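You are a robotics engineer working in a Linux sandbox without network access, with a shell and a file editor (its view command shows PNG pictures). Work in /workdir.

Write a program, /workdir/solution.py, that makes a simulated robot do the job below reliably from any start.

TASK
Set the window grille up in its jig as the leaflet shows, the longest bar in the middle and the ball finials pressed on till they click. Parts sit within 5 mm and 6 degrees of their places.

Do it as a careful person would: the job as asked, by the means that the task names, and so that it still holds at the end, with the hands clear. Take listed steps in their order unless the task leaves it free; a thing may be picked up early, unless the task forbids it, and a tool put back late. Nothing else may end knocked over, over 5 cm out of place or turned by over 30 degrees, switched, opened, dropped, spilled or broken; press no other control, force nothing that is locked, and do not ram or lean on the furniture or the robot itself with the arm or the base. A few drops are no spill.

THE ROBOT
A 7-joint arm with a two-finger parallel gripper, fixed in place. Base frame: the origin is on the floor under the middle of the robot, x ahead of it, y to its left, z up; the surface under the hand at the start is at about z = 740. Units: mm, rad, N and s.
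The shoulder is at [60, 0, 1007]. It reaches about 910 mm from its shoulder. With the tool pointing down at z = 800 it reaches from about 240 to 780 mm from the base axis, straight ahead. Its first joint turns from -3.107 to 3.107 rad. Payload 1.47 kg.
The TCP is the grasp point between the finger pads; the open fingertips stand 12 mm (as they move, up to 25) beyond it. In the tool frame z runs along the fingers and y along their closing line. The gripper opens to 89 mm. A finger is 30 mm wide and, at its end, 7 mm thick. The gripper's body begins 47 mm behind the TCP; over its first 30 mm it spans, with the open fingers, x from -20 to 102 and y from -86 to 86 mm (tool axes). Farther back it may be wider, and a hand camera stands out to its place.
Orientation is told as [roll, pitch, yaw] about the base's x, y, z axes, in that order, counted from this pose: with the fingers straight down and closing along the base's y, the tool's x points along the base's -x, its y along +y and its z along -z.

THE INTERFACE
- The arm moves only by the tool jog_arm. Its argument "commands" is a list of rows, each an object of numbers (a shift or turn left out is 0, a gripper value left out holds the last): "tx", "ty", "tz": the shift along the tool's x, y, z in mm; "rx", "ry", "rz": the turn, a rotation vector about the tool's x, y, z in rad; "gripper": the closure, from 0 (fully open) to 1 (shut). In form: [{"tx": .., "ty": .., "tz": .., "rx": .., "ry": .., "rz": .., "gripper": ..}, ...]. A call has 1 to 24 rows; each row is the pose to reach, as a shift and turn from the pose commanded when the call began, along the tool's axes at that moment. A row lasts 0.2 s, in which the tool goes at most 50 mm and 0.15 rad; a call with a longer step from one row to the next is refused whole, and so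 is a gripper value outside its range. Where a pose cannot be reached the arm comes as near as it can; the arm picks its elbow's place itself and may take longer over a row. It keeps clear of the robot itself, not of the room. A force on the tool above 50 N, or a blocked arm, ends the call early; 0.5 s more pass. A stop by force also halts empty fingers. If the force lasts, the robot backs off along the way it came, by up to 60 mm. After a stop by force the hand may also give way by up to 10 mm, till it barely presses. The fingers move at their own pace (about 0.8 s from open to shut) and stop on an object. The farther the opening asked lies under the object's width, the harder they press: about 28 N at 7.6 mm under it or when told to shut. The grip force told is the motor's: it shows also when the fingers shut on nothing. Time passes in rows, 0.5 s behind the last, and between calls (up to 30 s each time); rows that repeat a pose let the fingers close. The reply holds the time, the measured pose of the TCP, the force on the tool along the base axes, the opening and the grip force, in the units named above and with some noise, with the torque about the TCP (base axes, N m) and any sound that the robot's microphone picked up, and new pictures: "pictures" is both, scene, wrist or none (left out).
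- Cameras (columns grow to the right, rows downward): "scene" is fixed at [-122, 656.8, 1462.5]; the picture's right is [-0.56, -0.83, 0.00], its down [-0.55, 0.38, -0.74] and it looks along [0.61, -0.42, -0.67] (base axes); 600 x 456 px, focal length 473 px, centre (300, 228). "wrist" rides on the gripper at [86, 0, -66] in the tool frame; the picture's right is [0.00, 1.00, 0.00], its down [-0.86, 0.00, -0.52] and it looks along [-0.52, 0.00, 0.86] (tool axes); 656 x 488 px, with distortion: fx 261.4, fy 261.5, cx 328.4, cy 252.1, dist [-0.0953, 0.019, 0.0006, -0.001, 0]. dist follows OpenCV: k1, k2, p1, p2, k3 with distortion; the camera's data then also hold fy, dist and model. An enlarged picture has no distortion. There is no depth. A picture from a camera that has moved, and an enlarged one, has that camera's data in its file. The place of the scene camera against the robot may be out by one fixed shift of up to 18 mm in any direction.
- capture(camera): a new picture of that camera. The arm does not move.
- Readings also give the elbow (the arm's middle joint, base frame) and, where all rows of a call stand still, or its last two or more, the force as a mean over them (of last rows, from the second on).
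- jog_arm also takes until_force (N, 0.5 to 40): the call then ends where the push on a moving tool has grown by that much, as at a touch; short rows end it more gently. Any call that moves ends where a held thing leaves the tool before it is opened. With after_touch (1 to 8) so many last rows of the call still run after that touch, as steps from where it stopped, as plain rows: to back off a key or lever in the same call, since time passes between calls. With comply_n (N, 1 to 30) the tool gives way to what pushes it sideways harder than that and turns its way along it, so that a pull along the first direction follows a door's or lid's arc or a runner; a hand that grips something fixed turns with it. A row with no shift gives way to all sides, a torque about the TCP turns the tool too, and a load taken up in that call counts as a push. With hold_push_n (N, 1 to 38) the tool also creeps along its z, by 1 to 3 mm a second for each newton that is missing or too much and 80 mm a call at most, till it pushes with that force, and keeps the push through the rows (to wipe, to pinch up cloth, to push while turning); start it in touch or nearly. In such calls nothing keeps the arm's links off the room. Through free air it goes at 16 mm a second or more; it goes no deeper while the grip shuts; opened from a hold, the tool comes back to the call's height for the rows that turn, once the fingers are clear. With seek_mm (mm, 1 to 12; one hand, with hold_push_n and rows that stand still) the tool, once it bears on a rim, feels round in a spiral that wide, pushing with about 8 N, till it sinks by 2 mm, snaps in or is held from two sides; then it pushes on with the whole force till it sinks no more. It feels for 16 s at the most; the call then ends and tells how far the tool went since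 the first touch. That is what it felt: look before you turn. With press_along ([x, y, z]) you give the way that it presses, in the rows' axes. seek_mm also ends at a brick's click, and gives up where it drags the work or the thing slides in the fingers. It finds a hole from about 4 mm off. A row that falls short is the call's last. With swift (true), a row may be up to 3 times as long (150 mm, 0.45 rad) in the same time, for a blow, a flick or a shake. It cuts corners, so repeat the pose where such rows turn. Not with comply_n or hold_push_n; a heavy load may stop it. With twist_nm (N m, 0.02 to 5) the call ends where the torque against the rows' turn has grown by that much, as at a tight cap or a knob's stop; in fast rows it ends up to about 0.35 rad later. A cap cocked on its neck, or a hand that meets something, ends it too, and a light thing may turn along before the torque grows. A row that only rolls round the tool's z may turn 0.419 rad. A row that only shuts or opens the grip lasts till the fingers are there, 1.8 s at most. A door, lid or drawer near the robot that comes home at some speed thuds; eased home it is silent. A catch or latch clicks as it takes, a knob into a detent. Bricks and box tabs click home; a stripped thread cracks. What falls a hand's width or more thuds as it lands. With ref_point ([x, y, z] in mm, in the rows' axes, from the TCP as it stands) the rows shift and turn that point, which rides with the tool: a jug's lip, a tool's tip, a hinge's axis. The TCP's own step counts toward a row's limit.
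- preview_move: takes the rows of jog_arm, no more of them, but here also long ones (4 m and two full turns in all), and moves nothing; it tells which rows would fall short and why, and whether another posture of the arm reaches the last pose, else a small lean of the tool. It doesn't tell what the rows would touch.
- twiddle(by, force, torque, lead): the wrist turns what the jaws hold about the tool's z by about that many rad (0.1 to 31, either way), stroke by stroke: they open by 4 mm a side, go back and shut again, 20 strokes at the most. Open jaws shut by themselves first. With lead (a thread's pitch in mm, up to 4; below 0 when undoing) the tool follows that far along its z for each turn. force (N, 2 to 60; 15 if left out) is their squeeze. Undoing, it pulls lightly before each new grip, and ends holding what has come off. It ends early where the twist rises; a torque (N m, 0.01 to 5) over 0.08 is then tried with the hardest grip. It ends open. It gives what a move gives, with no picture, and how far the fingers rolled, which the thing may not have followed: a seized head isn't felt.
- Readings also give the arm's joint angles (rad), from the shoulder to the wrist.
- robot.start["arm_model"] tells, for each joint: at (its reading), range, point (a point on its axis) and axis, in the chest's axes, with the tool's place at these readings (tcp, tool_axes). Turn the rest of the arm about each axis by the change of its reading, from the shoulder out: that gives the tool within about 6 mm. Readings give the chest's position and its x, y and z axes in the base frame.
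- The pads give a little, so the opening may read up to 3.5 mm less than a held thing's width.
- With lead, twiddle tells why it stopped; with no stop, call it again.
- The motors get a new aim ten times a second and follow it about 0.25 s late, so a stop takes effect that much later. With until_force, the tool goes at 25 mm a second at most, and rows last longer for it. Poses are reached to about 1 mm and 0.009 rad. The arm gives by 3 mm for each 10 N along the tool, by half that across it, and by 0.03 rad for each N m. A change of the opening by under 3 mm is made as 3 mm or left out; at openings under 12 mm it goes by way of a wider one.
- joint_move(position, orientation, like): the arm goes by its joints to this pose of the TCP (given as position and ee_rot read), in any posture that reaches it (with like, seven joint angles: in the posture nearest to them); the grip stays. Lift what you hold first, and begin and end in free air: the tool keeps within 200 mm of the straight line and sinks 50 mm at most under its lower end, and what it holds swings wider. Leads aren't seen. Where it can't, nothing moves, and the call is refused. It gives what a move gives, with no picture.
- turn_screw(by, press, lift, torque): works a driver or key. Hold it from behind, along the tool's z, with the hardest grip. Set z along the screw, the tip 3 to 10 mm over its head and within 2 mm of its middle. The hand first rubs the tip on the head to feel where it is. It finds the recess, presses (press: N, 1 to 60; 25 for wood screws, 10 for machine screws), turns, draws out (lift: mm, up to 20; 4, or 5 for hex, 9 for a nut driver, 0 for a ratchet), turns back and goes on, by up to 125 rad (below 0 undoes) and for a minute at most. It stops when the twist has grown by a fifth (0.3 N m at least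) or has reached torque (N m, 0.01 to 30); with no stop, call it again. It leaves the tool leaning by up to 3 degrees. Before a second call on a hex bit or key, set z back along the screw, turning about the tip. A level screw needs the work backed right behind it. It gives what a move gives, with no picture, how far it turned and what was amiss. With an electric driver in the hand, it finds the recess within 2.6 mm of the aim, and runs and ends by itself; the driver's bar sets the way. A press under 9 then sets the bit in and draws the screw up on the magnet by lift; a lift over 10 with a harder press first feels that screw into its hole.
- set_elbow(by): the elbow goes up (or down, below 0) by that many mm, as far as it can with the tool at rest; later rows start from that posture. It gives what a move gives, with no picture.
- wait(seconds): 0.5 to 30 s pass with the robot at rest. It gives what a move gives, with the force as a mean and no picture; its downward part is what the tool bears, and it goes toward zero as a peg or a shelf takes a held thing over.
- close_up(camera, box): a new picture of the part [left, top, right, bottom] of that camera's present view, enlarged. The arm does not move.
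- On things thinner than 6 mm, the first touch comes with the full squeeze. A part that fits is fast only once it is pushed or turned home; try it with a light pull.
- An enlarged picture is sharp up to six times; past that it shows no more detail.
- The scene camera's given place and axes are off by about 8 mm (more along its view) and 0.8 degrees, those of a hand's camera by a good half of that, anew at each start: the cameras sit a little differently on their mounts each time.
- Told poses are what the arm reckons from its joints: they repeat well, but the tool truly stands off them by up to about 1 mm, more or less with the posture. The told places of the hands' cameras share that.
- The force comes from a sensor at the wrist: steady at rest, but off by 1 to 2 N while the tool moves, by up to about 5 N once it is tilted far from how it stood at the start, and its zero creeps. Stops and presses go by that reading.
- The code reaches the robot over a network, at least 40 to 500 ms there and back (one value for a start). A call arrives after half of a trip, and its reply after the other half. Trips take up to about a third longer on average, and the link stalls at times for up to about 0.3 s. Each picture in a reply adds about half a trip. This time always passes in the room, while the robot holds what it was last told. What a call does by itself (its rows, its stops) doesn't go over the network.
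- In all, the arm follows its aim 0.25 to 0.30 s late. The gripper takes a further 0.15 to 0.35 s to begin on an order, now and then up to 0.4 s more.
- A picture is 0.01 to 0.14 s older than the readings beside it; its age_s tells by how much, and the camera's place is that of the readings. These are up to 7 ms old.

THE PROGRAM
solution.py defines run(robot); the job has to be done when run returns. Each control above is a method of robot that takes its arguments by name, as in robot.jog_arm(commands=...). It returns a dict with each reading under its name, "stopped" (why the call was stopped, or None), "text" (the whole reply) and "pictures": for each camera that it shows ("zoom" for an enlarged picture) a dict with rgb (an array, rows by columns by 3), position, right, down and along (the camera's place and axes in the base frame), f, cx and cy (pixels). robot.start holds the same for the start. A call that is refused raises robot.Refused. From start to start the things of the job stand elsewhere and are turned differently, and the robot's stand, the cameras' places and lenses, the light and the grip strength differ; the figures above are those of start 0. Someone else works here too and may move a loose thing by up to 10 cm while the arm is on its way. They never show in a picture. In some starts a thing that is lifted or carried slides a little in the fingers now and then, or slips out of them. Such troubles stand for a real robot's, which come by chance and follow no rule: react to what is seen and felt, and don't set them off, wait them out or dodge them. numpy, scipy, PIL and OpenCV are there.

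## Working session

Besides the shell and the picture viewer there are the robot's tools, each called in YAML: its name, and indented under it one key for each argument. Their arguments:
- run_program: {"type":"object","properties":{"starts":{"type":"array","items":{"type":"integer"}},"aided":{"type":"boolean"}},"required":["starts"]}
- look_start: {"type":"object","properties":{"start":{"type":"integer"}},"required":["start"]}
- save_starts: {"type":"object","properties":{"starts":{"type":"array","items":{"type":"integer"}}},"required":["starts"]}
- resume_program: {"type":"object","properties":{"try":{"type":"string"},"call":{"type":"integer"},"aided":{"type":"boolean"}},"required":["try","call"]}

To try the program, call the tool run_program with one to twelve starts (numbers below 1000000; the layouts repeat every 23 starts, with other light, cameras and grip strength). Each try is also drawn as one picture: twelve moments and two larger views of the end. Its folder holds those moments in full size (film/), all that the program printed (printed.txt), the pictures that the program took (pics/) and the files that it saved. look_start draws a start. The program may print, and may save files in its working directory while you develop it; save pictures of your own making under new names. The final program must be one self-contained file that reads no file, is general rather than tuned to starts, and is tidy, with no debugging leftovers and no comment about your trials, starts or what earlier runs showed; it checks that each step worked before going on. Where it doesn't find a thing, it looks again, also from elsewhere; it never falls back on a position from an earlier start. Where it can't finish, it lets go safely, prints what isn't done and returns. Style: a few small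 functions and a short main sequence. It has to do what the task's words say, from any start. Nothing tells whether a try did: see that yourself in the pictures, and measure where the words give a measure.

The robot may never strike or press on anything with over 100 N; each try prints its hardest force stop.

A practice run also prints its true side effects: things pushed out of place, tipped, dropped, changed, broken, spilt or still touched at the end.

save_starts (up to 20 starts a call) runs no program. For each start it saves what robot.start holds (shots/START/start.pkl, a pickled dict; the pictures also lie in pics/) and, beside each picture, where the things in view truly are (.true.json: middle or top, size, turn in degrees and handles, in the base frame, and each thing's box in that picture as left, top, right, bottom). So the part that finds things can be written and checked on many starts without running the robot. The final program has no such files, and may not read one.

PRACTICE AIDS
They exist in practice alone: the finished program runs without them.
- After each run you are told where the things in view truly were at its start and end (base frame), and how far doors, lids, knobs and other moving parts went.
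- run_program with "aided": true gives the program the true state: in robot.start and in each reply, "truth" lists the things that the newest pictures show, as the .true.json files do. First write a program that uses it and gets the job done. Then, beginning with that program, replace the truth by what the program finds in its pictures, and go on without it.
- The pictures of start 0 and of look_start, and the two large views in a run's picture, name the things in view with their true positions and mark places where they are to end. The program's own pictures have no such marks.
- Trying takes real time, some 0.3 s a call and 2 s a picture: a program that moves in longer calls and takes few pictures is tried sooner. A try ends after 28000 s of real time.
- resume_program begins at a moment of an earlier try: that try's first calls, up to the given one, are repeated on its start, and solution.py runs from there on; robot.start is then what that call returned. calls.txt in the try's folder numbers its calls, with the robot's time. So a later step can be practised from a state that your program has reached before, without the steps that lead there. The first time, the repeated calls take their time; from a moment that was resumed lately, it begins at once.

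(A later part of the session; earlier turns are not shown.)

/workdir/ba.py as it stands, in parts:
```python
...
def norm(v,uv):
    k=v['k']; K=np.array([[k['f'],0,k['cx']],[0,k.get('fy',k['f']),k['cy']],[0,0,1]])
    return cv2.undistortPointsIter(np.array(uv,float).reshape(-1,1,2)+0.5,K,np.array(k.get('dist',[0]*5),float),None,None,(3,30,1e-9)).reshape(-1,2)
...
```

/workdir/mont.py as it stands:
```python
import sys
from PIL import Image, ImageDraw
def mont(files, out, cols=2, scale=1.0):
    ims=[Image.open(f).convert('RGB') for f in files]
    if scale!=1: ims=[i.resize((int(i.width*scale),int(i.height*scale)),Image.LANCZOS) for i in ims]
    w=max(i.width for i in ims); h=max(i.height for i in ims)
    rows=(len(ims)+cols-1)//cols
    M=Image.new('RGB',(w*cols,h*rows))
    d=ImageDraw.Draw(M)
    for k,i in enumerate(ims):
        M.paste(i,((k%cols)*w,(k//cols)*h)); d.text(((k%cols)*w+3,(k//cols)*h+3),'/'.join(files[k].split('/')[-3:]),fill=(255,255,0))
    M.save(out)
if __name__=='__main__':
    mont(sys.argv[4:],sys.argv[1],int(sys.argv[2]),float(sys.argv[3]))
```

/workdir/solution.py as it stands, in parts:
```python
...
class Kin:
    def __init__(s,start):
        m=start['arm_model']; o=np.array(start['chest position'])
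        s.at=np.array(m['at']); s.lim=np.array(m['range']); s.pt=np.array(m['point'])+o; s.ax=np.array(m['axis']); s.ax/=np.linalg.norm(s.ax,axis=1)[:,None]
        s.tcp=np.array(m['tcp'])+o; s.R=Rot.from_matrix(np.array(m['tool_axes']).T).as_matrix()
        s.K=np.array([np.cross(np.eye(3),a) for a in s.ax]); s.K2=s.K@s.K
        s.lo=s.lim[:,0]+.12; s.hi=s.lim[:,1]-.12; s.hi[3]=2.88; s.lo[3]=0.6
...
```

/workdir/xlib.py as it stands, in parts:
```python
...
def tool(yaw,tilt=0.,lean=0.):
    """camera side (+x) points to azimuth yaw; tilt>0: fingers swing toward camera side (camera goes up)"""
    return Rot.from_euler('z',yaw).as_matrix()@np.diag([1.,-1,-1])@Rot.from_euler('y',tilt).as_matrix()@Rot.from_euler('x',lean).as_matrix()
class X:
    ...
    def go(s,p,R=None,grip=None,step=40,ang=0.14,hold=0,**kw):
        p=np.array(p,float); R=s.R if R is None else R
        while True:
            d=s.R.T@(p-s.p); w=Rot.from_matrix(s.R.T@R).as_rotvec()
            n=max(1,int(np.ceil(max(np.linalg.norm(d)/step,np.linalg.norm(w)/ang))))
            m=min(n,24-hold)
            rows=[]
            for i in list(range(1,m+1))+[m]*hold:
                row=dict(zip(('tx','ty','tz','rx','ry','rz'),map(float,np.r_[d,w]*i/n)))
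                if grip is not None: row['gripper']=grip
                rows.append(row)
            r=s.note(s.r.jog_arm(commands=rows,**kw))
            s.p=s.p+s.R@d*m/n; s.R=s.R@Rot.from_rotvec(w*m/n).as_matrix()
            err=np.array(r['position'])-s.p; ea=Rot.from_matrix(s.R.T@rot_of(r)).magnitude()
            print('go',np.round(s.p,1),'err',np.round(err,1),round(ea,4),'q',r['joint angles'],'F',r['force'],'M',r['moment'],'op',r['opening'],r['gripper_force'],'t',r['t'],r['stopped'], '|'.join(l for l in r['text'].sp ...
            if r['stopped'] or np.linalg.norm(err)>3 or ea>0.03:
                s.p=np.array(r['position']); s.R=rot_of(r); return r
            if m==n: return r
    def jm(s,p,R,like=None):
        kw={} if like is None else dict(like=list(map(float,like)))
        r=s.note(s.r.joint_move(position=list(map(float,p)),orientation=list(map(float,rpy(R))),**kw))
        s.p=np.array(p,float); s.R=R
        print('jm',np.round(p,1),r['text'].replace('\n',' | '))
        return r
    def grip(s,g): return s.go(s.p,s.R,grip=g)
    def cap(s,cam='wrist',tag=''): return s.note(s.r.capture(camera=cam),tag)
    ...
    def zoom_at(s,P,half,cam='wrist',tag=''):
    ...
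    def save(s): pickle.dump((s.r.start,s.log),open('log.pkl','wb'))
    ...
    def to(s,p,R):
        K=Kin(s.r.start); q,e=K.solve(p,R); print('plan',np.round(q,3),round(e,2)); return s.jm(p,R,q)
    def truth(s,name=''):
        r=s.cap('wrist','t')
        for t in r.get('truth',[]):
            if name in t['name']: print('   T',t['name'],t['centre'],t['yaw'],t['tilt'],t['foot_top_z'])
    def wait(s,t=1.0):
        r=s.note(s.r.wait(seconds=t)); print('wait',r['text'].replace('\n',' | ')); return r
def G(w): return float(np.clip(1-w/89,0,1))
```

```bash
cd /workdir; cut -c1-330 runs/006_start2/printed.txt | grep -v -E "497.0|552.0" | sed 's/| chest.*//' | head -22
```

```text
plan [-0.475 -0.14  -0.     1.955  0.     1.327 -2.045] 0.0
jm [ 450 -200 1050] t: 2.5 | position: [449.6, -200.2, 1049.9] | ee_rot: [-0.002, 0.002, -1.571] | force: [-0.2, 0.4, -0.2] | moment: [-0.06, -0.03, 0.0] | opening: 88.7 | gripper_force: 0.1 | joint angles: [-0.426, -0.138, -0.045, 1.953, -0.005, 1.33, -2.04] | elbow: [69.9, -7.1, 1303.9] 
plan [-0.54   0.058 -0.003  2.369 -0.456  0.596 -1.784] 0.0
jm [ 439.  -267.5  857.5] t: 4.4 | position: [438.7, -267.2, 857.2] | ee_rot: [-0.003, -0.3, -1.536] | force: [0.1, 0.4, -0.2] | moment: [-0.07, 0.02, 0.0] | opening: 88.7 | gripper_force: 0.0 | joint angles: [-0.463, 0.059, -0.079, 2.368, -0.45, 0.599, -1.785] | elbow: [120.0, -35.2, 1296.1] 
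go [ 439.  -267.5  857.5] err [-0.3  0.3 -0.1] 0.002 q [-0.463, 0.058, -0.079, 2.368, -0.45, 0.597, -1.787] F [0.1, 0.2, -0.2] M [-0.04, 0.02, 0.0] op 39.4 0.1 t 6.3 None mean force: [0.16, 0.34, -0.3]|joints allow a turn about the tool's z of: [4.712, -1.222]
wait t: 8.2 | position: [438.7, -267.2, 857.4] | ee_rot: [-0.002, -0.3, -1.536] | force: [0.2, 0.4, -0.2] | mean force: [0.16, 0.35, -0.32] | moment: [-0.06, 0.03, -0.01] | opening: 39.4 | gripper_force: 0.1 | joint angles: [-0.463, 0.058, -0.079, 2.368, -0.45, 0.597, -1.787] | elbow: [120.0, -35.2, 1296.1] 
go [ 439.  -267.5  777.5] err [-0.1  0.5 -0.3] 0.0033 q [-0.52, 0.264, -0.056, 2.381, -0.637, 0.398, -1.599] F [0.2, 0.4, -0.4] M [-0.07, 0.04, -0.01] op 39.4 0.1 t 10.2 None joints allow a turn about the tool's z of: [5.934, -1.571]
go [ 439.  -267.5  777.5] err [-0.2  0.6  0. ] 0.0033 q [-0.52, 0.262, -0.056, 2.382, -0.637, 0.398, -1.599] F [-0.2, 0.5, -0.1] M [-0.05, 0.0, -0.05] op 22.1 27.8 t 12.0 None mean force: [0.22, 0.34, -0.29]|joints allow a turn about the tool's z of: [5.934, -1.571]
wait t: 13.8 | position: [438.7, -266.9, 777.5] | ee_rot: [-0.002, -0.295, -1.538] | force: [-0.2, -0.8, 0.7] | mean force: [-0.52, -0.17, 0.51] | moment: [0.2, 0.07, -0.03] | opening: 22.1 | gripper_force: 27.8 | joint angles: [-0.525, 0.262, -0.051, 2.381, -0.625, 0.398, -1.611] | elbow: [167.9, -65.9, 1276.0] 
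go [ 439.  -267.5  837.5] err [0.  0.4 0.3] 0.0071 q [-0.539, 0.105, -0.01, 2.377, -0.485, 0.55, -1.751] F [0.5, 0.6, -3.5] M [0.25, 0.08, -0.02] op 22.1 27.2 t 16.4 None joints allow a turn about the tool's z of: [4.887, -1.222]
wait t: 18.3 | position: [438.8, -267.2, 837.6] | ee_rot: [-0.004, -0.295, -1.538] | force: [0.1, 0.4, -3.3] | mean force: [0.22, 0.32, -3.81] | moment: [0.16, 0.03, -0.01] | opening: 22.1 | gripper_force: 27.9 | joint angles: [-0.539, 0.105, -0.01, 2.377, -0.485, 0.55, -1.751] | elbow: [131.1, -42.9, 1292.8] 
   T punched rail [442.0, -380.0, 795.0] -88.0 18 [749.0, 842.0]
wait t: 40.1 | position: [438.9, -267.5, 838.3] | ee_rot: [-0.004, -0.307, -1.536] | force: [0.4, -0.5, -2.1] | mean force: [0.44, -0.65, -2.24] | moment: [-0.08, 0.05, 0.0] | opening: 22.1 | gripper_force: 27.7 | joint angles: [-0.534, 0.101, -0.012, 2.381, -0.508, 0.548, -1.731] | elbow: [129.8, -41.9, 1293.1] 
   T punched rail [442.0, -380.0, 795.0] -88.0 18 [749.0, 841.0]
plan [-0.131 -0.453  0.02   2.411 -0.315  1.168 -1.562] 0.0
jm [ 400 -100 1000] t: 43.0 | position: [399.8, -99.4, 999.5] | ee_rot: [-0.002, -0.312, -1.569] | force: [0.6, 0.6, -3.8] | moment: [-0.07, 0.06, -0.02] | opening: 22.1 | gripper_force: 28.1 | joint angles: [-0.119, -0.452, 0.017, 2.412, -0.33, 1.169, -1.546] | elbow: [-20.0, 11.0, 1293.2] 
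wait t: 44.9 | position: [399.9, -99.8, 999.9] | ee_rot: [-0.002, -0.298, -1.569] | force: [0.2, 0.3, -3.7] | mean force: [0.18, 0.29, -3.67] | moment: [-0.02, 0.03, -0.02] | opening: 22.1 | gripper_force: 28.2 | joint angles: [-0.117, -0.452, 0.009, 2.409, -0.319, 1.171, -1.559] | elbow: [-20.2, 10.1, 1293.8] 
   T punched rail [400.0, -113.0, 885.0] 91.0 96 [750.0, 1019.0]
plan [-0.543  0.104 -0.008  2.38  -0.495  0.543 -1.745] 0.0
jm [ 439.  -267.5  837.5] t: 47.6 | position: [439.4, -223.7, 889.4] | ee_rot: [-0.038, -0.314, -1.562] | force: [-3.3, -2.7, -6.8] | moment: [-0.04, -0.24, 0.08] | opening: 0.0 | gripper_force: 22.8 | joint angles: [-0.361, -0.049, -0.056, 2.372, -0.447, 0.771, -1.674] | elbow: [95.0, -15.9, 1301.9] 
wait t: 49.5 | position: [443.3, -218.5, 893.7] | ee_rot: [-0.024, -0.32, -1.553] | force: [0.2, 0.2, -0.3] | mean force: [0.25, 0.07, -0.3] | moment: [-0.03, 0.04, -0.01] | opening: 0.0 | gripper_force: 23.1 | joint angles: [-0.356, -0.056, -0.049, 2.372, -0.445, 0.766, -1.676] | elbow: [93.1, -15.0, 1302.9] 
   T punched rail [377.0, -181.0, 744.0] 92.0 0 [740.0, 748.0]
```

```bash
cd /workdir; python3 - <<'EOF'
s=open('xlib.py').read()
s=s.replace("""print('jm',np.round(p,1),r['text'].replace('\\n',' | '))""","""print('jm',np.round(p,1),s.brief(r))""").replace("""print('wait',r['text'].replace('\\n',' | '))""","print('wait',s.brief(r))")
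i=s.index("            print('go'"); j=s.index("\n",i)
s=s[:i]+"            print('go',np.round(s.p,1),'err',np.round(err,1),round(ea,3),s.brief(r))"+s[j:]
s=s.replace("    def grip(s,g)","""    def brief(s,r):
        return f"F{r['force']} M{r['moment']} op {r['opening']} {r['gripper_force']} t {r['t']} "+'|'.join(l for l in r['text'].split('\\n') if l.split(':')[0] not in ('t','position','ee_rot','force','moment','opening','gripper_force','joint angles','elbow','chest position','chest axes') and not l.startswith('joints allow'))
    def grip(s,g)""")
s=s.replace("def truth(s,name=''):","def truth(s,name='',near=None):").replace("if name in t['name']:","if name in t['name'] and (near is None or np.linalg.norm(np.array(t['centre'][:2])-near[:2])<45):")
s=s.replace("print('plan',np.round(q,3),round(e,2));","e>1 and print('plan',np.round(q,3),round(e,2));")
open('xlib.py','w').write(s)
EOF
cat > e4.py <<'EOF'
def run(robot):
    x=X(robot)
    x.to([450,-200,1050],tool(np.pi/2))
    a=np.radians(92); u=np.array([np.cos(a),np.sin(a),0]); c=np.array([443,-383,766.])
    for off,zg in ((29,17),(45,17),(58,17),(29,5),(58,5),(75,12)):
        print('== off',off,zg)
        R=tool(a,0); g=c+u*off; p=g-R[:,2]*zg
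        x.to(p+[0,0,60],R); x.grip(G(40))
        x.go(p+[0,0,0],step=15); x.grip(1)
        x.go(p+[0,0,30],step=8); x.truth('rail',c)
        x.wait(20); x.truth('rail',c)
        x.go(p,step=5); x.grip(G(40)); x.go(p+[0,0,60])
    x.save()
EOF
cat kin.py xlib.py e4.py > solution.py
```

```text
(no output)
```

run_program:
  starts: [2]
  aided: true

```text
start 2: the program ran to its end; ended at 212 s after 67 calls; force stops 0; side effects: none; picture: runs/007_start2/film.png
truly, at the start (base frame, mm): punched rail middle [443.0, -383.0, 766.0], turned -88.0 degrees; punched rail middle [497.0, -381.0, 766.0], turned -92.0 degrees; punched rail middle [552.0, -381.0, 766.0], turned -92.0 degrees; short square bar middle [555.0, 179.0, 844.0], turned -90.0 degrees; medium square bar middle [555.0, 323.0, 857.0], turned -90.0 degrees; long square bar middle [555.0, 371.0, 869.0], turned -90.0 degrees; medium square bar middle [555.0, 275.0, 857.0], turned -90.0 degrees; short square bar middle [555.0, 227.0, 844.0], turned -90.0 degrees; knuckled sleeve middle [396.0, 206.0, 770.0], turned -97.0 degrees; knuckled sleeve middle [419.0, 312.0, 770.0], turned -104.0 degrees; knuckled sleeve middle [258.0, 197.0, 770.0], turned 114.0 degrees; scroll ring middle [516.0, 105.0, 763.0], turned -115.0 degrees; scroll ring middle [552.0, 438.0, 763.0], turned 150.0 degrees; scroll ring middle [427.0, 279.0, 763.0], turned 98.0 degrees; scroll ring middle [251.0, -202.0, 763.0], turned -170.0 degrees; ball finial middle [291.0, -143.0, 750.0], turned -92.0 degrees
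truly, at the end (base frame, mm): punched rail middle [442.0, -382.0, 766.0], turned -88.0 degrees; punched rail middle [497.0, -381.0, 766.0], turned -92.0 degrees; punched rail middle [552.0, -381.0, 766.0], turned -92.0 degrees; short square bar middle [555.0, 179.0, 844.0], turned -90.0 degrees; medium square bar middle [555.0, 275.0, 857.0], turned -90.0 degrees; short square bar middle [555.0, 227.0, 844.0], turned -90.0 degrees; knuckled sleeve middle [396.0, 206.0, 770.0], turned -97.0 degrees; knuckled sleeve middle [419.0, 312.0, 770.0], turned -104.0 degrees; knuckled sleeve middle [258.0, 197.0, 770.0], turned 114.0 degrees; scroll ring middle [427.0, 279.0, 763.0], turned 98.0 degrees; scroll ring middle [251.0, -202.0, 763.0], turned -170.0 degrees; ball finial middle [291.0, -143.0, 750.0], turned -92.0 degrees; ball finial middle [280.0, -232.0, 750.0], turned -28.0 degrees; ball finial middle [290.0, -390.0, 750.0], turned -158.0 degrees; ball finial middle [390.0, -406.0, 750.0], turned -26.0 degrees; ball finial middle [247.0, -422.0, 750.0], turned 161.0 degrees
.36]
go [ 442. -354.  831.] err [-0.1 -0.2 -6.2] 0.002 F[0.2, 0.5, -0.1] M[-0.08, 0.04, 0.0] op 40.5 0.0 t 141.7 
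== off 58 5
jm [ 441. -325.  831.] F[0.3, 0.1, -0.1] M[-0.01, 0.05, -0.01] op 40.5 0.0 t 142.9 
go [ 441. -325.  831.] err [ 0.  -0.2  0.2] 0.003 F[0.2, 0.2, 0.0] M[-0.04, 0.03, 0.0] op 40.5 0.1 t 144.0 mean force: [0.09, 0.1, 0.05]
go [ 441. -325.  771.] err [ 2.5 -0.1  4. ] 0.007 F[0.7, 2.4, 7.2] M[0.05, -0.16, -0.01] op 40.8 1.0 t 145.8 
go [ 443.5 -325.1  775. ] err [-5.3 -1.8  2.1] 0.009 F[-9.0, 3.0, 14.9] M[0.09, 0.1, -0.05] op 21.8 28.1 t 147.5 mean force: [-5.64, 3.26, 12.68]
go [ 441. -325.  801.] err [ 3.   2.  -5.9] 0.009 F[0.1, 0.2, -3.1] M[0.14, 0.02, 0.0] op 21.8 27.7 t 149.2 
   T punched rail [446.0, -379.0, 784.0] -88.0 0 [780.0, 788.0]
wait F[0.2, 0.3, -3.3] M[0.12, 0.04, -0.01] op 21.8 27.8 t 170.6 mean force: [0.07, 0.24, -3.18]
   T punched rail [446.0, -380.0, 784.0] -88.0 0 [780.0, 788.0]
go [ 441. -325.  771.] err [0.7 0.6 6.1] 0.007 F[-3.9, 5.4, 10.1] M[0.25, 0.19, -0.05] op 21.8 28.0 t 173.0 
go [ 441.7 -324.4  777.1] err [ 0.2  0.  -0.5] 0.004 F[0.0, 0.2, 0.3] M[-0.04, 0.0, -0.01] op 39.4 0.1 t 175.4 mean force: [-0.02, 0.18, -0.35]
go [ 441. -325.  831.] err [-1.4 -1.1 -6.5] 0.004 F[0.0, 0.4, 0.1] M[-0.06, 0.01, -0.01] op 39.4 0.0 t 176.7 
== off 75 12
jm [ 440.4 -308.   838. ] F[0.0, 0.3, 0.1] M[-0.04, 0.0, -0.01] op 39.4 0.1 t 177.9 
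go [ 440.4 -308.   838. ] err [ 0.2  0.1 -0.4] 0.004 F[0.1, 0.2, 0.2] M[-0.04, 0.01, -0.01] op 39.4 0.0 t 179.0 mean force: [0.09, 0.21, 0.2]
go [ 440.4 -308.   778. ] err [4.  0.1 6.4] 0.017 F[2.2, 2.7, 10.5] M[0.15, -0.25, 0.0] op 40.8 2.1 t 180.7 
go [ 444.4 -307.9  784.4] err [2.2 0.1 2.4] 0.005 F[4.1, 3.3, 14.8] M[0.52, -0.25, -0.01] op 22.1 27.9 t 182.4 mean force: [3.94, 3.07, 12.28]
go [ 440.4 -308.   808. ] err [-5.7 -0.1 -8.8] 0.018 F[0.4, 0.1, -2.7] M[0.19, 0.04, -0.01] op 22.1 27.7 t 184.0 
   T punched rail [437.0, -382.0, 778.0] -88.0 1 [773.0, 782.0]
wait F[0.3, -0.2, -2.9] M[0.26, 0.05, -0.01] op 22.1 27.9 t 205.4 mean force: [0.32, -0.02, -2.88]
   T punched rail [437.0, -382.0, 778.0] -88.0 1 [773.0, 782.0]
go [ 440.4 -308.   778. ] err [-1.2 -1.1  9. ] 0.005 F[-9.1, 5.0, 16.1] M[0.27, -0.02, 0.07] op 22.1 27.7 t 207.9 
go [ 439.2 -309.1  787. ] err [0.  1.1 0.1] 0.005 F[0.4, 0.2, 0.2] M[-0.05, 0.06, -0.01] op 39.4 0.1 t 210.3 mean force: [0.26, 0.05, -0.34]
go [ 440.4 -308.   838. ] err [ 1.1  0.7 -8.6] 0.005 F[0.7, -0.1, 0.1] M[0.0, 0.1, -0.01] op 39.4 0.0 t 211.6
```

```bash
cd /workdir; grep -E "==|T |wait" runs/007_start2/printed.txt
```

```text
== off 29 17
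   T punched rail [443.0, -382.0, 796.0] -88.0 0 [791.0, 800.0]
wait F[0.1, 0.1, -3.3] M[0.08, 0.02, 0.0] op 22.1 28.1 t 32.7 mean force: [0.06, 0.18, -3.51]
   T punched rail [443.0, -382.0, 796.0] -88.0 0 [791.0, 800.0]
== off 45 17
   T punched rail [443.0, -383.0, 796.0] -88.0 0 [792.0, 800.0]
wait F[-0.3, 0.3, -3.4] M[0.09, -0.03, 0.0] op 22.1 28.4 t 66.9 mean force: [-0.21, 0.34, -3.43]
   T punched rail [443.0, -383.0, 796.0] -88.0 0 [792.0, 800.0]
== off 58 17
   T punched rail [443.0, -382.0, 796.0] -88.0 0 [792.0, 801.0]
wait F[0.2, 0.0, -3.0] M[0.18, 0.04, 0.0] op 22.1 28.4 t 101.2 mean force: [-0.02, 0.1, -3.2]
   T punched rail [443.0, -382.0, 796.0] -88.0 0 [791.0, 801.0]
== off 29 5
   T punched rail [444.0, -380.0, 783.0] -88.0 0 [779.0, 788.0]
wait F[0.0, 0.2, -3.1] M[0.06, 0.01, -0.01] op 21.8 27.8 t 135.6 mean force: [-0.01, 0.29, -3.12]
   T punched rail [444.0, -380.0, 783.0] -88.0 0 [779.0, 788.0]
== off 58 5
   T punched rail [446.0, -379.0, 784.0] -88.0 0 [780.0, 788.0]
wait F[0.2, 0.3, -3.3] M[0.12, 0.04, -0.01] op 21.8 27.8 t 170.6 mean force: [0.07, 0.24, -3.18]
   T punched rail [446.0, -380.0, 784.0] -88.0 0 [780.0, 788.0]
== off 75 12
   T punched rail [437.0, -382.0, 778.0] -88.0 1 [773.0, 782.0]
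wait F[0.3, -0.2, -2.9] M[0.26, 0.05, -0.01] op 22.1 27.9 t 205.4 mean force: [0.32, -0.02, -2.88]
   T punched rail [437.0, -382.0, 778.0] -88.0 1 [773.0, 782.0]
```

```bash
cd /workdir; cat > e5.py <<'EOF'
def run(robot):
    x=X(robot)
    x.to([400,-200,1050],tool(0)); x.grip(G(36))
    b=np.array([286.3,-386.0,751.5]); 
    R=tool(np.radians(-47),np.radians(39)); off=np.array([-7.,0,17]); p=b-R@off
    x.to(p+[0,0,80],R); x.zoom_at(b,60)
    x.go(p,step=10,until_force=4); x.zoom_at(b,90); x.grip(1); x.zoom_at(b,90)
    x.go(p+[0,0,100],step=15); x.zoom_at(b+[0,0,100],90); x.truth('finial',b)
    x.to([400,-200,1050],tool(0))
    R=tool(np.radians(180+60),np.radians(-45)); 
    top=np.array([555,179,935.]); b=top+[0,0,22.5]; p=b-R@off
    x.to([450,50,1080],R)
    x.to(p+[0,0,40],R); x.go(p+[0,0,8],hold=2); x.cap(); x.zoom_at(top+[0,0,12],90); x.truth('finial',b); x.zoom_at(top,50,'scene')
    x.go(p+[0,0,-14],step=2,until_force=4); x.wait(); x.zoom_at(top+[0,0,12],90); x.truth('finial',b); print(x.p-p)
    x.go(p+[0,0,-20],step=1,until_force=20); x.wait(); x.zoom_at(top+[0,0,12],90); x.truth('finial',b); print(x.p-p)
    x.go(p+[0,0,-24],step=1,until_force=20); x.wait(); x.zoom_at(top+[0,0,12],90); x.truth('finial',b); print(x.p-p)
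    x.grip(G(36)); x.zoom_at(top+[0,0,12],90); x.go(x.p+[0,0,40]); x.truth('finial',b); x.zoom_at(top+[0,0,12],90)
    x.save()
EOF
cat kin.py xlib.py e5.py > solution.py
```

```text
(no output)
```

run_program:
  starts: [2]
  aided: true

```text
start 2: the program ran to its end; ended at 53 s after 36 calls; force stops 0; side effects: none; picture: runs/008_start2/film.png
truly, at the start (base frame, mm): punched rail middle [443.0, -383.0, 766.0], turned -88.0 degrees; punched rail middle [497.0, -381.0, 766.0], turned -92.0 degrees; punched rail middle [552.0, -381.0, 766.0], turned -92.0 degrees; short square bar middle [555.0, 179.0, 844.0], turned -90.0 degrees; medium square bar middle [555.0, 323.0, 857.0], turned -90.0 degrees; long square bar middle [555.0, 371.0, 869.0], turned -90.0 degrees; medium square bar middle [555.0, 275.0, 857.0], turned -90.0 degrees; short square bar middle [555.0, 227.0, 844.0], turned -90.0 degrees; knuckled sleeve middle [396.0, 206.0, 770.0], turned -97.0 degrees; knuckled sleeve middle [419.0, 312.0, 770.0], turned -104.0 degrees; knuckled sleeve middle [258.0, 197.0, 770.0], turned 114.0 degrees; scroll ring middle [516.0, 105.0, 763.0], turned -115.0 degrees; scroll ring middle [552.0, 438.0, 763.0], turned 150.0 degrees; scroll ring middle [427.0, 279.0, 763.0], turned 98.0 degrees; scroll ring middle [251.0, -202.0, 763.0], turned -170.0 degrees; ball finial middle [291.0, -143.0, 750.0], turned -92.0 degrees
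truly, at the end (base frame, mm): punched rail middle [443.0, -383.0, 766.0], turned -88.0 degrees; punched rail middle [497.0, -381.0, 766.0], turned -92.0 degrees; punched rail middle [552.0, -381.0, 766.0], turned -92.0 degrees; short square bar middle [555.0, 179.0, 845.0], turned -90.0 degrees; medium square bar middle [555.0, 323.0, 857.0], turned -90.0 degrees; long square bar middle [555.0, 371.0, 869.0], turned -90.0 degrees; medium square bar middle [555.0, 275.0, 857.0], turned -90.0 degrees; short square bar middle [555.0, 227.0, 844.0], turned -90.0 degrees; knuckled sleeve middle [396.0, 206.0, 770.0], turned -97.0 degrees; knuckled sleeve middle [419.0, 312.0, 770.0], turned -104.0 degrees; knuckled sleeve middle [258.0, 197.0, 770.0], turned 114.0 degrees; scroll ring middle [516.0, 105.0, 763.0], turned -115.0 degrees; scroll ring middle [552.0, 438.0, 763.0], turned 150.0 degrees; scroll ring middle [427.0, 279.0, 763.0], turned 98.0 degrees; scroll ring middle [251.0, -202.0, 763.0], turned -170.0 degrees; ball finial middle [291.0, -143.0, 750.0], turned -92.0 degrees
jm [ 400 -200 1050] F[-0.1, 0.5, -0.3] M[-0.07, -0.01, 0.0] op 88.7 0.1 t 3.0 
go [ 400. -200. 1050.] err [-0.2 -0.3  0.2] 0.004 F[0.1, 0.5, -0.2] M[-0.07, 0.01, 0.0] op 35.7 0.0 t 5.1 mean force: [0.07, 0.41, -0.21]
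jm [ 282.7 -382.2  849.1] F[0.3, 1.0, -0.9] M[-0.17, -0.01, -0.09] op 35.7 0.1 t 8.1 
go [ 282.7 -382.2  769.1] err [-0.4 -0.1 -0.3] 0.004 F[0.2, 0.9, -1.1] M[-0.19, -0.04, -0.08] op 35.7 0.0 t 12.7 
go [ 282.7 -382.2  769.1] err [-0.2 -0.   0.1] 0.004 F[0.3, 1.0, -1.0] M[-0.2, -0.04, -0.09] op 22.1 27.5 t 14.7 mean force: [0.32, 1.0, -0.81]
go [ 282.7 -382.2  869.1] err [-0.2  0.5 -0.5] 0.003 F[0.2, 0.9, -1.8] M[-0.17, -0.03, -0.08] op 22.1 27.9 t 17.6 
jm [ 400 -200 1050] F[0.2, -0.1, -1.0] M[0.02, 0.02, 0.0] op 22.1 27.5 t 21.6 
jm [ 450   50 1080] F[-0.5, 0.9, -0.8] M[-0.11, -0.05, -0.09] op 22.1 27.2 t 25.0 
jm [ 546.5  164.3 1004.6] F[-0.3, 1.0, -0.7] M[-0.13, -0.03, -0.08] op 22.1 27.8 t 26.6 
go [546.5 164.3 972.6] err [ 0.1 -0.7  0. ] 0.004 F[-0.7, 0.9, -0.7] M[-0.12, -0.07, -0.11] op 22.1 27.3 t 28.2 mean force: [-0.45, 0.91, -1.25]
go [546.5 164.3 950.6] err [0.3 0.1 3.9] 0.004 F[-0.7, 0.8, 0.6] M[-0.1, -0.07, -0.1] op 22.1 27.8 t 33.5 stopped in row 11: the force on the tool changed by as much as was asked; the commanded pose now lies on the row's line, as far along as the tool got
wait F[-0.6, 0.9, 0.4] M[-0.12, -0.05, -0.1] op 22.1 27.5 t 35.3 mean force: [-0.63, 0.83, 0.46]
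[  0.28528137   0.09693846 -10.07106781]
go [546.5 164.3 944.6] err [ 2.1 -0.6  9.4] 0.017 F[-0.9, 1.0, 11.7] M[0.06, -0.16, -0.12] op 22.1 28.1 t 39.2 
wait F[-0.8, 0.9, 11.8] M[0.05, -0.15, -0.11] op 22.1 27.6 t 41.1 mean force: [-0.88, 0.87, 11.87]
[  2.08528137  -0.60306154 -10.57106781]
go [546.5 164.3 940.6] err [ 2.7 -0.8 11.4] 0.025 F[-1.8, 0.9, 27.3] M[0.27, -0.3, -0.13] op 22.1 27.7 t 45.9 heard: snap
wait F[-1.3, 0.7, 26.9] M[0.3, -0.31, -0.11] op 22.1 27.8 t 47.8 mean force: [-1.34, 0.85, 27.01]
[  2.68528137  -0.80306154 -12.57106781]
go [549.2 163.5 952. ] err [ -5.2   1.6 -20.7] 0.042 F[-0.6, 0.8, 0.1] M[-0.1, -0.06, -0.09] op 35.7 0.0 t 50.3 mean force: [-0.58, 0.87, 9.58]
go [544.  165.1 971.3] err [-0.1 -0.1 -0.7] 0.002 F[-0.5, 0.7, 0.3] M[-0.11, -0.04, -0.08] op 35.7 0.0 t 51.9
```

```bash
cd /workdir; cat runs/008_start2/printed.txt; python3 mont.py v/a.png 4 0.7 runs/008_start2/pics/*zoom.png
```

```text
jm [ 400 -200 1050] F[-0.1, 0.5, -0.3] M[-0.07, -0.01, 0.0] op 88.7 0.1 t 3.0 
go [ 400. -200. 1050.] err [-0.2 -0.3  0.2] 0.004 F[0.1, 0.5, -0.2] M[-0.07, 0.01, 0.0] op 35.7 0.0 t 5.1 mean force: [0.07, 0.41, -0.21]
jm [ 282.7 -382.2  849.1] F[0.3, 1.0, -0.9] M[-0.17, -0.01, -0.09] op 35.7 0.1 t 8.1 
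go [ 282.7 -382.2  769.1] err [-0.4 -0.1 -0.3] 0.004 F[0.2, 0.9, -1.1] M[-0.19, -0.04, -0.08] op 35.7 0.0 t 12.7 
go [ 282.7 -382.2  769.1] err [-0.2 -0.   0.1] 0.004 F[0.3, 1.0, -1.0] M[-0.2, -0.04, -0.09] op 22.1 27.5 t 14.7 mean force: [0.32, 1.0, -0.81]
go [ 282.7 -382.2  869.1] err [-0.2  0.5 -0.5] 0.003 F[0.2, 0.9, -1.8] M[-0.17, -0.03, -0.08] op 22.1 27.9 t 17.6 
jm [ 400 -200 1050] F[0.2, -0.1, -1.0] M[0.02, 0.02, 0.0] op 22.1 27.5 t 21.6 
jm [ 450   50 1080] F[-0.5, 0.9, -0.8] M[-0.11, -0.05, -0.09] op 22.1 27.2 t 25.0 
jm [ 546.5  164.3 1004.6] F[-0.3, 1.0, -0.7] M[-0.13, -0.03, -0.08] op 22.1 27.8 t 26.6 
go [546.5 164.3 972.6] err [ 0.1 -0.7  0. ] 0.004 F[-0.7, 0.9, -0.7] M[-0.12, -0.07, -0.11] op 22.1 27.3 t 28.2 mean force: [-0.45, 0.91, -1.25]
go [546.5 164.3 950.6] err [0.3 0.1 3.9] 0.004 F[-0.7, 0.8, 0.6] M[-0.1, -0.07, -0.1] op 22.1 27.8 t 33.5 stopped in row 11: the force on the tool changed by as much as was asked; the commanded pose now lies on the row's line, as far along as the tool got
wait F[-0.6, 0.9, 0.4] M[-0.12, -0.05, -0.1] op 22.1 27.5 t 35.3 mean force: [-0.63, 0.83, 0.46]
[  0.28528137   0.09693846 -10.07106781]
go [546.5 164.3 944.6] err [ 2.1 -0.6  9.4] 0.017 F[-0.9, 1.0, 11.7] M[0.06, -0.16, -0.12] op 22.1 28.1 t 39.2 
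wait F[-0.8, 0.9, 11.8] M[0.05, -0.15, -0.11] op 22.1 27.6 t 41.1 mean force: [-0.88, 0.87, 11.87]
[  2.08528137  -0.60306154 -10.57106781]
go [546.5 164.3 940.6] err [ 2.7 -0.8 11.4] 0.025 F[-1.8, 0.9, 27.3] M[0.27, -0.3, -0.13] op 22.1 27.7 t 45.9 heard: snap
wait F[-1.3, 0.7, 26.9] M[0.3, -0.31, -0.11] op 22.1 27.8 t 47.8 mean force: [-1.34, 0.85, 27.01]
[  2.68528137  -0.80306154 -12.57106781]
go [549.2 163.5 952. ] err [ -5.2   1.6 -20.7] 0.042 F[-0.6, 0.8, 0.1] M[-0.1, -0.06, -0.09] op 35.7 0.0 t 50.3 mean force: [-0.58, 0.87, 9.58]
go [544.  165.1 971.3] err [-0.1 -0.1 -0.7] 0.002 F[-0.5, 0.7, 0.3] M[-0.11, -0.04, -0.08] op 35.7 0.0 t 51.9 
```

View /workdir/v/a.png

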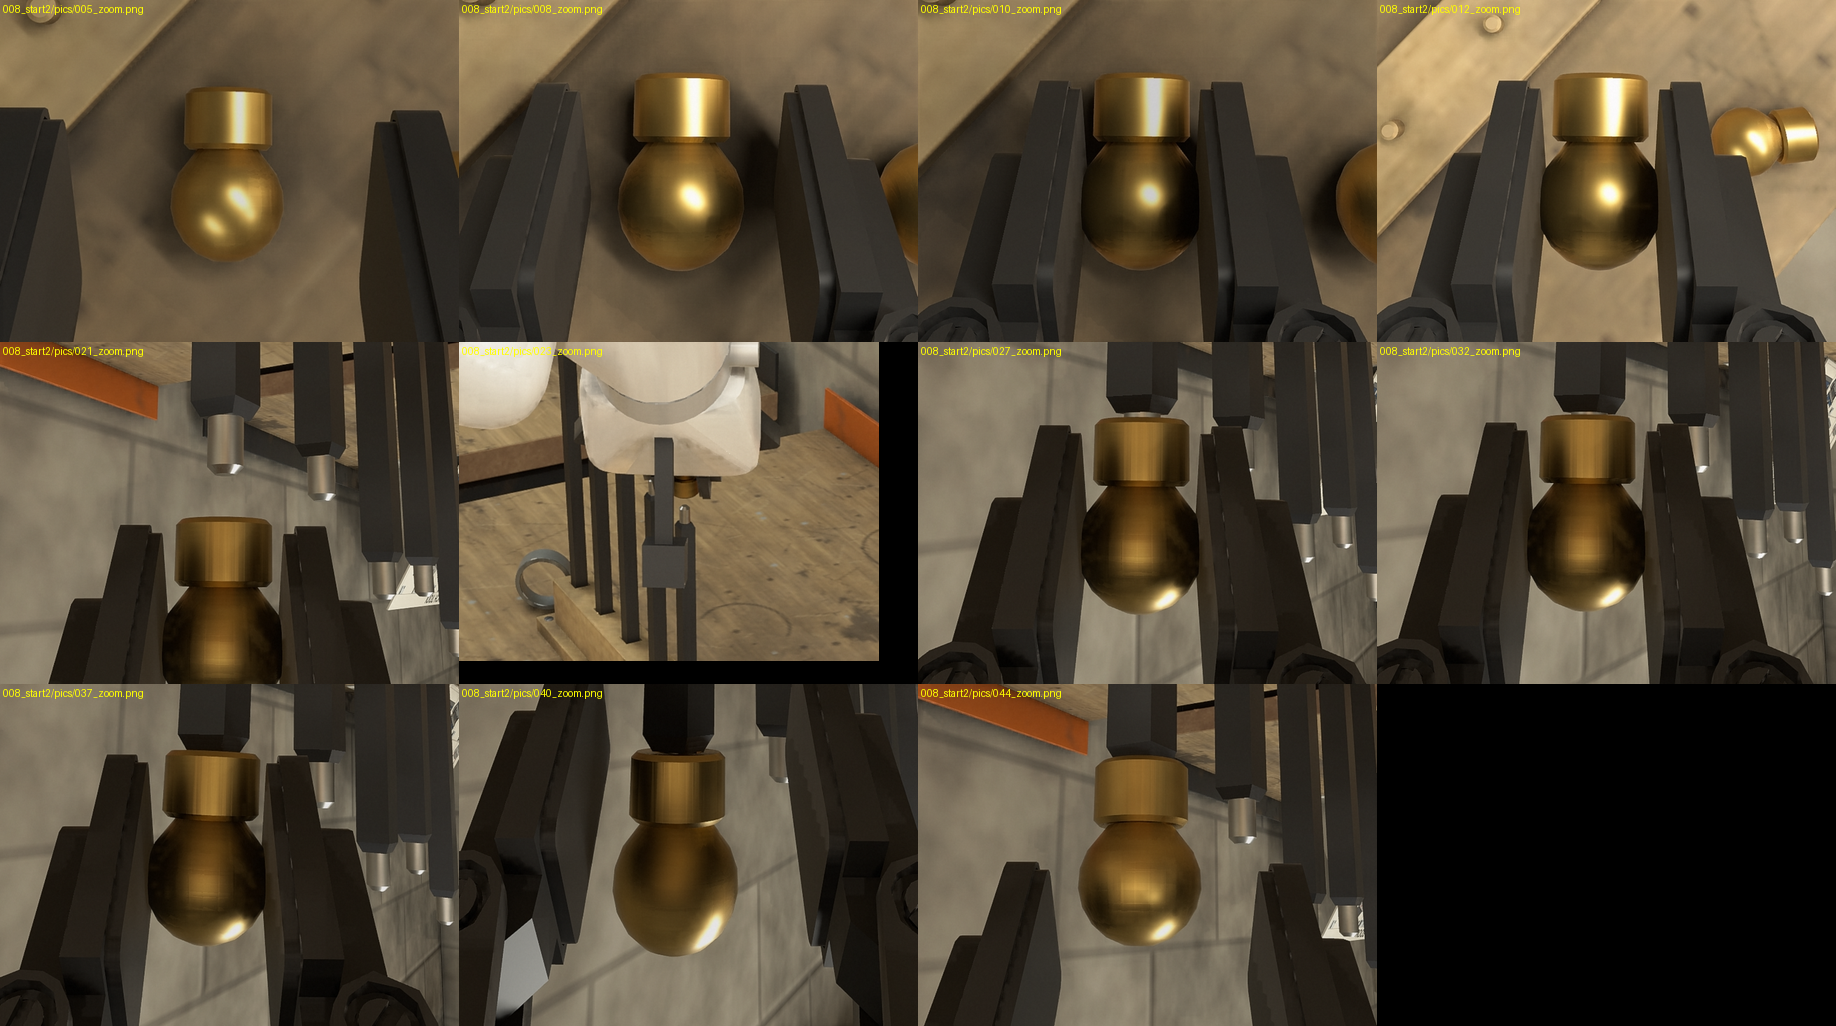

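```bash
mkdir -p /workdir/src; cd /workdir; cat > src/a_geom.py <<'EOF'
"""Builds the window grille in its jig: rail, bars, sleeves, rail, rings, rail, finials.

Everything is found with the wrist camera. Units are mm, rad and N; poses are 4 x 4 matrices.
"""
import itertools

import cv2
import numpy as np
from scipy.optimize import least_squares
from scipy.spatial.transform import Rotation

UP = np.array([0.0, 0.0, 1.0])


class Trouble(Exception):
    """A step did not go as planned."""


# ---------------------------------------------------------------- geometry

def pose(R=np.eye(3), p=(0, 0, 0)):
    T = np.eye(4)
    T[:3, :3], T[:3, 3] = R, p
    return T


def shift(x=0.0, y=0.0, z=0.0):
    return pose(p=(x, y, z))


def turn(axis, degrees):
    k = 'xyz'.index(axis)
    i, j = (k + 1) % 3, (k + 2) % 3
    T = np.eye(4)
    T[i, i] = T[j, j] = np.cos(np.radians(degrees))
    T[j, i] = np.sin(np.radians(degrees))
    T[i, j] = -T[j, i]
    return T


def inverse(T):
    return pose(T[:3, :3].T, -T[:3, :3].T @ T[:3, 3])


def apply(T, points):
    """Carries points along by a pose, or by each of a stack of poses."""
    points = np.asarray(points, float)
    moved = points @ np.swapaxes(T[..., :3, :3], -1, -2)
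    return moved + (T[..., None, :3, 3] if T.ndim > 2 else T[:3, 3])


def unit(v):
    return v / np.maximum(np.linalg.norm(v, axis=-1, keepdims=True), 1e-9)


def rotvec(R):
    return Rotation.from_matrix(R).as_rotvec()


def matrix(vector):
    return Rotation.from_rotvec(vector).as_matrix()


def heading(v):
    return np.degrees(np.arctan2(v[1], v[0]))


def grid(*axes):
    return np.stack(np.meshgrid(*axes, indexing='ij'), -1).reshape(-1, len(axes))


def box_skin(x, y, z, step=4.0):
    """Points all over the faces of the box with these ranges."""
    axes = [np.linspace(a, b, int(abs(b - a) / step) + 2) for a, b in (x, y, z)]
    points = grid(*axes)
    return points[np.any([np.isin(points[:, k], axes[k][[0, -1]]) for k in range(3)], 0)]


DOWNWARD = turn('x', 180)


def hand(yaw, tilt):
    """Fingers down with the camera toward the heading yaw, then swung by tilt so that the camera rises."""
    return turn('z', yaw) @ DOWNWARD @ turn('y', tilt)

EOF
cat > src/c_arm.py <<'EOF'

# ---------------------------------------------------------------- the arm

class Kinematics:
    """Forward and inverse kinematics for whole stacks of postures."""

    def __init__(self, start):
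        model, chest = start['arm_model'], np.array(start['chest position'])
        self.at = np.array(model['at'])
        self.points, self.axes = np.array(model['point']) + chest, unit(np.array(model['axis']))
        self.tool = pose(matrix(rotvec(np.array(model['tool_axes']).T)), model['tcp'] + chest)
        self.cross = np.array([np.cross(np.eye(3), axis) for axis in self.axes])
        self.shoulder = self.points[0]
        ranges = np.array(model['range'])
        self.low = np.maximum(ranges[:, 0] + 0.15, [-9, -1.3, -1.2, 0.75, -2.4, -1.2, -9])
        self.high = np.minimum(ranges[:, 1] - 0.15, [9, 1.6, 1.2, 2.93, 2.4, 2.3, 9])

    def forward(self, q):
        """The tool's poses, and the points and axes of the joints."""
        R, t = np.tile(np.eye(3), (len(q), 1, 1)), np.zeros((len(q), 3))
        points, axes = [], []
        for point, axis, K, angle in zip(self.points, self.axes, self.cross, (q - self.at).T[..., None, None]):
            points.append(R @ point + t)
            axes.append(R @ axis)
            R = R @ (np.eye(3) + np.sin(angle) * K + (1 - np.cos(angle)) * (K @ K))
            t = points[-1] - R @ point
        T = np.tile(np.eye(4), (len(q), 1, 1))
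        T[:, :3, :3], T[:, :3, 3] = R, t
        return T @ self.tool, np.stack(points, 1), np.stack(axes, 1)

    def follow(self, goals, q, steps=14, relax=0):
        """Postures near q for the goals, and which of them get there; relax steps also ease the posture."""
        for step in range(steps + relax):
            T, points, axes = self.forward(q)
            error = np.c_[(goals - T)[:, :3, 3] / 300, rotvec(goals[:, :3, :3] @ T[:, :3, :3].swapaxes(1, 2))]
            Jt = np.concatenate([np.cross(axes, T[:, None, :3, 3] - points) / 300, axes], 2)
            J = Jt.swapaxes(1, 2)
            ease = (step < relax) * (0.6 * (np.clip(q, self.low + 0.25, self.high - 0.25) - q)
                                     - q * [0, 0, 0.15, 0, 0.02, 0, 0])
            rest = error[..., None] - J @ ease[..., None]
            change = ease + (Jt @ np.linalg.solve(J @ Jt + 5e-4 * np.eye(6), rest))[..., 0]
            change *= np.minimum(1, 0.4 / (np.abs(change).max(1, keepdims=True) + 1e-9))
            q = np.clip(q + change, self.low, self.high)
        return q, np.linalg.norm(error, axis=1) < 0.003

    def strain(self, q):
        """How awkward the postures are."""
        near_limit = q - np.clip(q, self.low + 0.3, self.high - 0.3)
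        return 8 * (near_limit ** 2).sum(-1) + q ** 2 @ [0, 0, 0.6, 0, 0.1, 0, 0.03]

    def solve(self, goals):
        """The easiest elbow-up posture for each goal, and its strain (infinite out of reach)."""
        seeds = np.array([[0, 0, 0, 2, a, 1, b] for a, b in ((0, 0), (0.5, 2), (-0.5, -2))], float)
        wrist = apply(goals, [[0, 0, -250]])[:, 0] - self.shoulder
        q = np.tile(seeds, (len(goals), 1))
        q[:, 0] = np.repeat(np.arctan2(wrist[:, 1], wrist[:, 0]), len(seeds))
        q, reached = self.follow(np.repeat(goals, len(seeds), 0), q, 8, 24)
        strain = np.where(reached, self.strain(q), np.inf).reshape(len(goals), -1)
        return q[np.arange(len(goals)) * len(seeds) + strain.argmin(1)], strain.min(1)

    def links(self, q):
        """Points along the middle of the upper arm and the forearm."""
        _, points, axes = self.forward(q)
        elbow, wrist = points[:, 3], points[:, 5]
        ends = ((points[:, 0], elbow), (elbow, wrist), (wrist - 340 * axes[:, 4], wrist))
        return np.concatenate([np.linspace(a, b, 9, axis=1)[:, 2:] for a, b in ends], 1)


class Arm:
    """The robot's calls in terms of poses; aim is the pose last commanded, at the pose last measured."""

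    def __init__(self, robot):
        self.robot, self.kin = robot, Kinematics(robot.start)
        self.read(robot.start)
        self.aim, self.width = self.at, self.opening

    def read(self, reply):
        R = Rotation.from_euler('xyz', reply['ee_rot']).as_matrix() @ np.diag([-1.0, 1.0, -1.0])
        self.at, self.q = pose(R, reply['position']), np.array(reply['joint angles'])
        self.opening, self.force = reply['opening'], np.array(reply['force'])
        self.text = reply['text']
        self.stopped = bool(reply['stopped']) or 'out of reach' in self.text

    def jog(self, goal, speed=150.0, rest=0, **guards):
        """Moves the tool along a straight line at that speed (mm/s); False if it is stopped on the way."""
        while True:
            start, way = self.aim, inverse(self.aim) @ goal
            twist = np.r_[way[:3, 3], rotvec(way[:3, :3])]
            total = int(max(np.linalg.norm(twist[:3]) / (0.2 * speed), np.linalg.norm(twist[3:]) / 0.1)) + 1
            shares = np.arange(1, min(total, 24 - rest) + 1) / total
            rows = [dict(zip(('tx', 'ty', 'tz', 'rx', 'ry', 'rz'), (twist * share).tolist()))
                    for share in np.r_[shares, [shares[-1]] * rest]]
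            self.read(self.robot.jog_arm(commands=rows, **guards))
            share = shares[-1]
            if self.stopped:
                share = (inverse(start) @ self.at)[:3, 3] @ twist[:3] / max(twist[:3] @ twist[:3], 1e-9)
            self.aim = start @ pose(matrix(twist[3:] * share), twist[:3] * share)
            if self.stopped and "row's line" not in self.text:
                self.aim = self.at
            if self.stopped or share == 1:
                return not self.stopped

    def swing(self, q):
        """Goes to a posture by the joints, in stretches short enough to keep to the planned way."""
        for posture in np.linspace(self.q, q, int(np.abs(q - self.q).max() / 1.1) + 2)[1:]:
            T = self.kin.forward(posture[None])[0][0]
            angles = Rotation.from_matrix(T[:3, :3] @ np.diag([-1.0, 1.0, -1.0])).as_euler('xyz')
            try:
                self.read(self.robot.joint_move(position=T[:3, 3].tolist(), orientation=angles.tolist(),
                                                like=posture.tolist()))
            except self.robot.Refused as why:
                raise Trouble(f'a move was refused: {why}')
            self.aim = self.at if self.stopped else T
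            if self.stopped:
                raise Trouble('a move was cut short')

    def set_fingers(self, width):
        closure = float(np.clip(1 - width / 89, 0, 1))
        self.read(self.robot.jog_arm(commands=[{'gripper': closure}]))
        self.width = width

    def pause(self, seconds=0.5):
        self.read(self.robot.wait(seconds=seconds))

EOF
cat > dev_survey.py <<'EOF'

import pickle, time
def run(robot):
    arm=Arm(robot); kin=arm.kin; out=[]
    tr=[t for t in robot.start['truth'] if t['name']=='long square bar'][0]
    a=np.radians(tr['yaw']+90); v=np.array([np.cos(a),np.sin(a),0]); u=np.array([-v[1],v[0],0])
    J=np.array(tr['centre'])-421*u-95*v; J[2]=740; az=np.degrees(a)
    M=pose(np.array([[0,1,0],[-.856,0,-.517],[-.517,0,.856]]).T,[86,0,-66])
    arm.jog(shift(z=max(0,1110-arm.aim[2,3]))@arm.aim)
    def view(P,yaw,tilt,dist):
        C=[];cost=[]
        for dy,dt,dd in itertools.product((0,-20,20,-40,40),(0,-12,12,24,-24),(0,40)):
            T=hand(yaw+dy,tilt+dt); c=T@M; T[:3,3]=P-c[:3,2]*(dist+dd)-c[:3,3]; C.append(T); cost.append(abs(dy)/40+abs(dt)/24+dd/80+(1e3 if T[2,3]<1045 else 0))
        q,s=kin.solve(np.array(C)); k=np.argmin(s+cost); print(np.round(q[k],2),round(s[k],2),cost[k])
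        t=time.time(); arm.swing(q[k]); arm.pause(); print('   got',arm.q,np.round((arm.at-arm.aim)[:3,3],1))
        r=robot.capture(camera='wrist'); out.append(dict(at=arm.at,q=arm.q,pic=r['pictures']['wrist'],truth=r.get('truth')))
    view(np.array([60+480*np.cos(.35),480*np.sin(.35),740]),20,25,480)
    for uu,vv,yaw,tilt,d in ((0,-40,80,8,400),(330,-70,60,15,420),(330,130,10,42,420),(0,120,0,42,420),(0,0,-80,8,400),(-330,-90,-60,15,420),(-330,80,-10,38,420)):
        view(J+uu*u+vv*v,az+yaw,tilt,d)
    pickle.dump(dict(start=robot.start,views=out,J=J,az=az),open('survey.pkl','wb'))
EOF
cat src/a_geom.py src/c_arm.py dev_survey.py > solution.py
```

```text
(no output)
```

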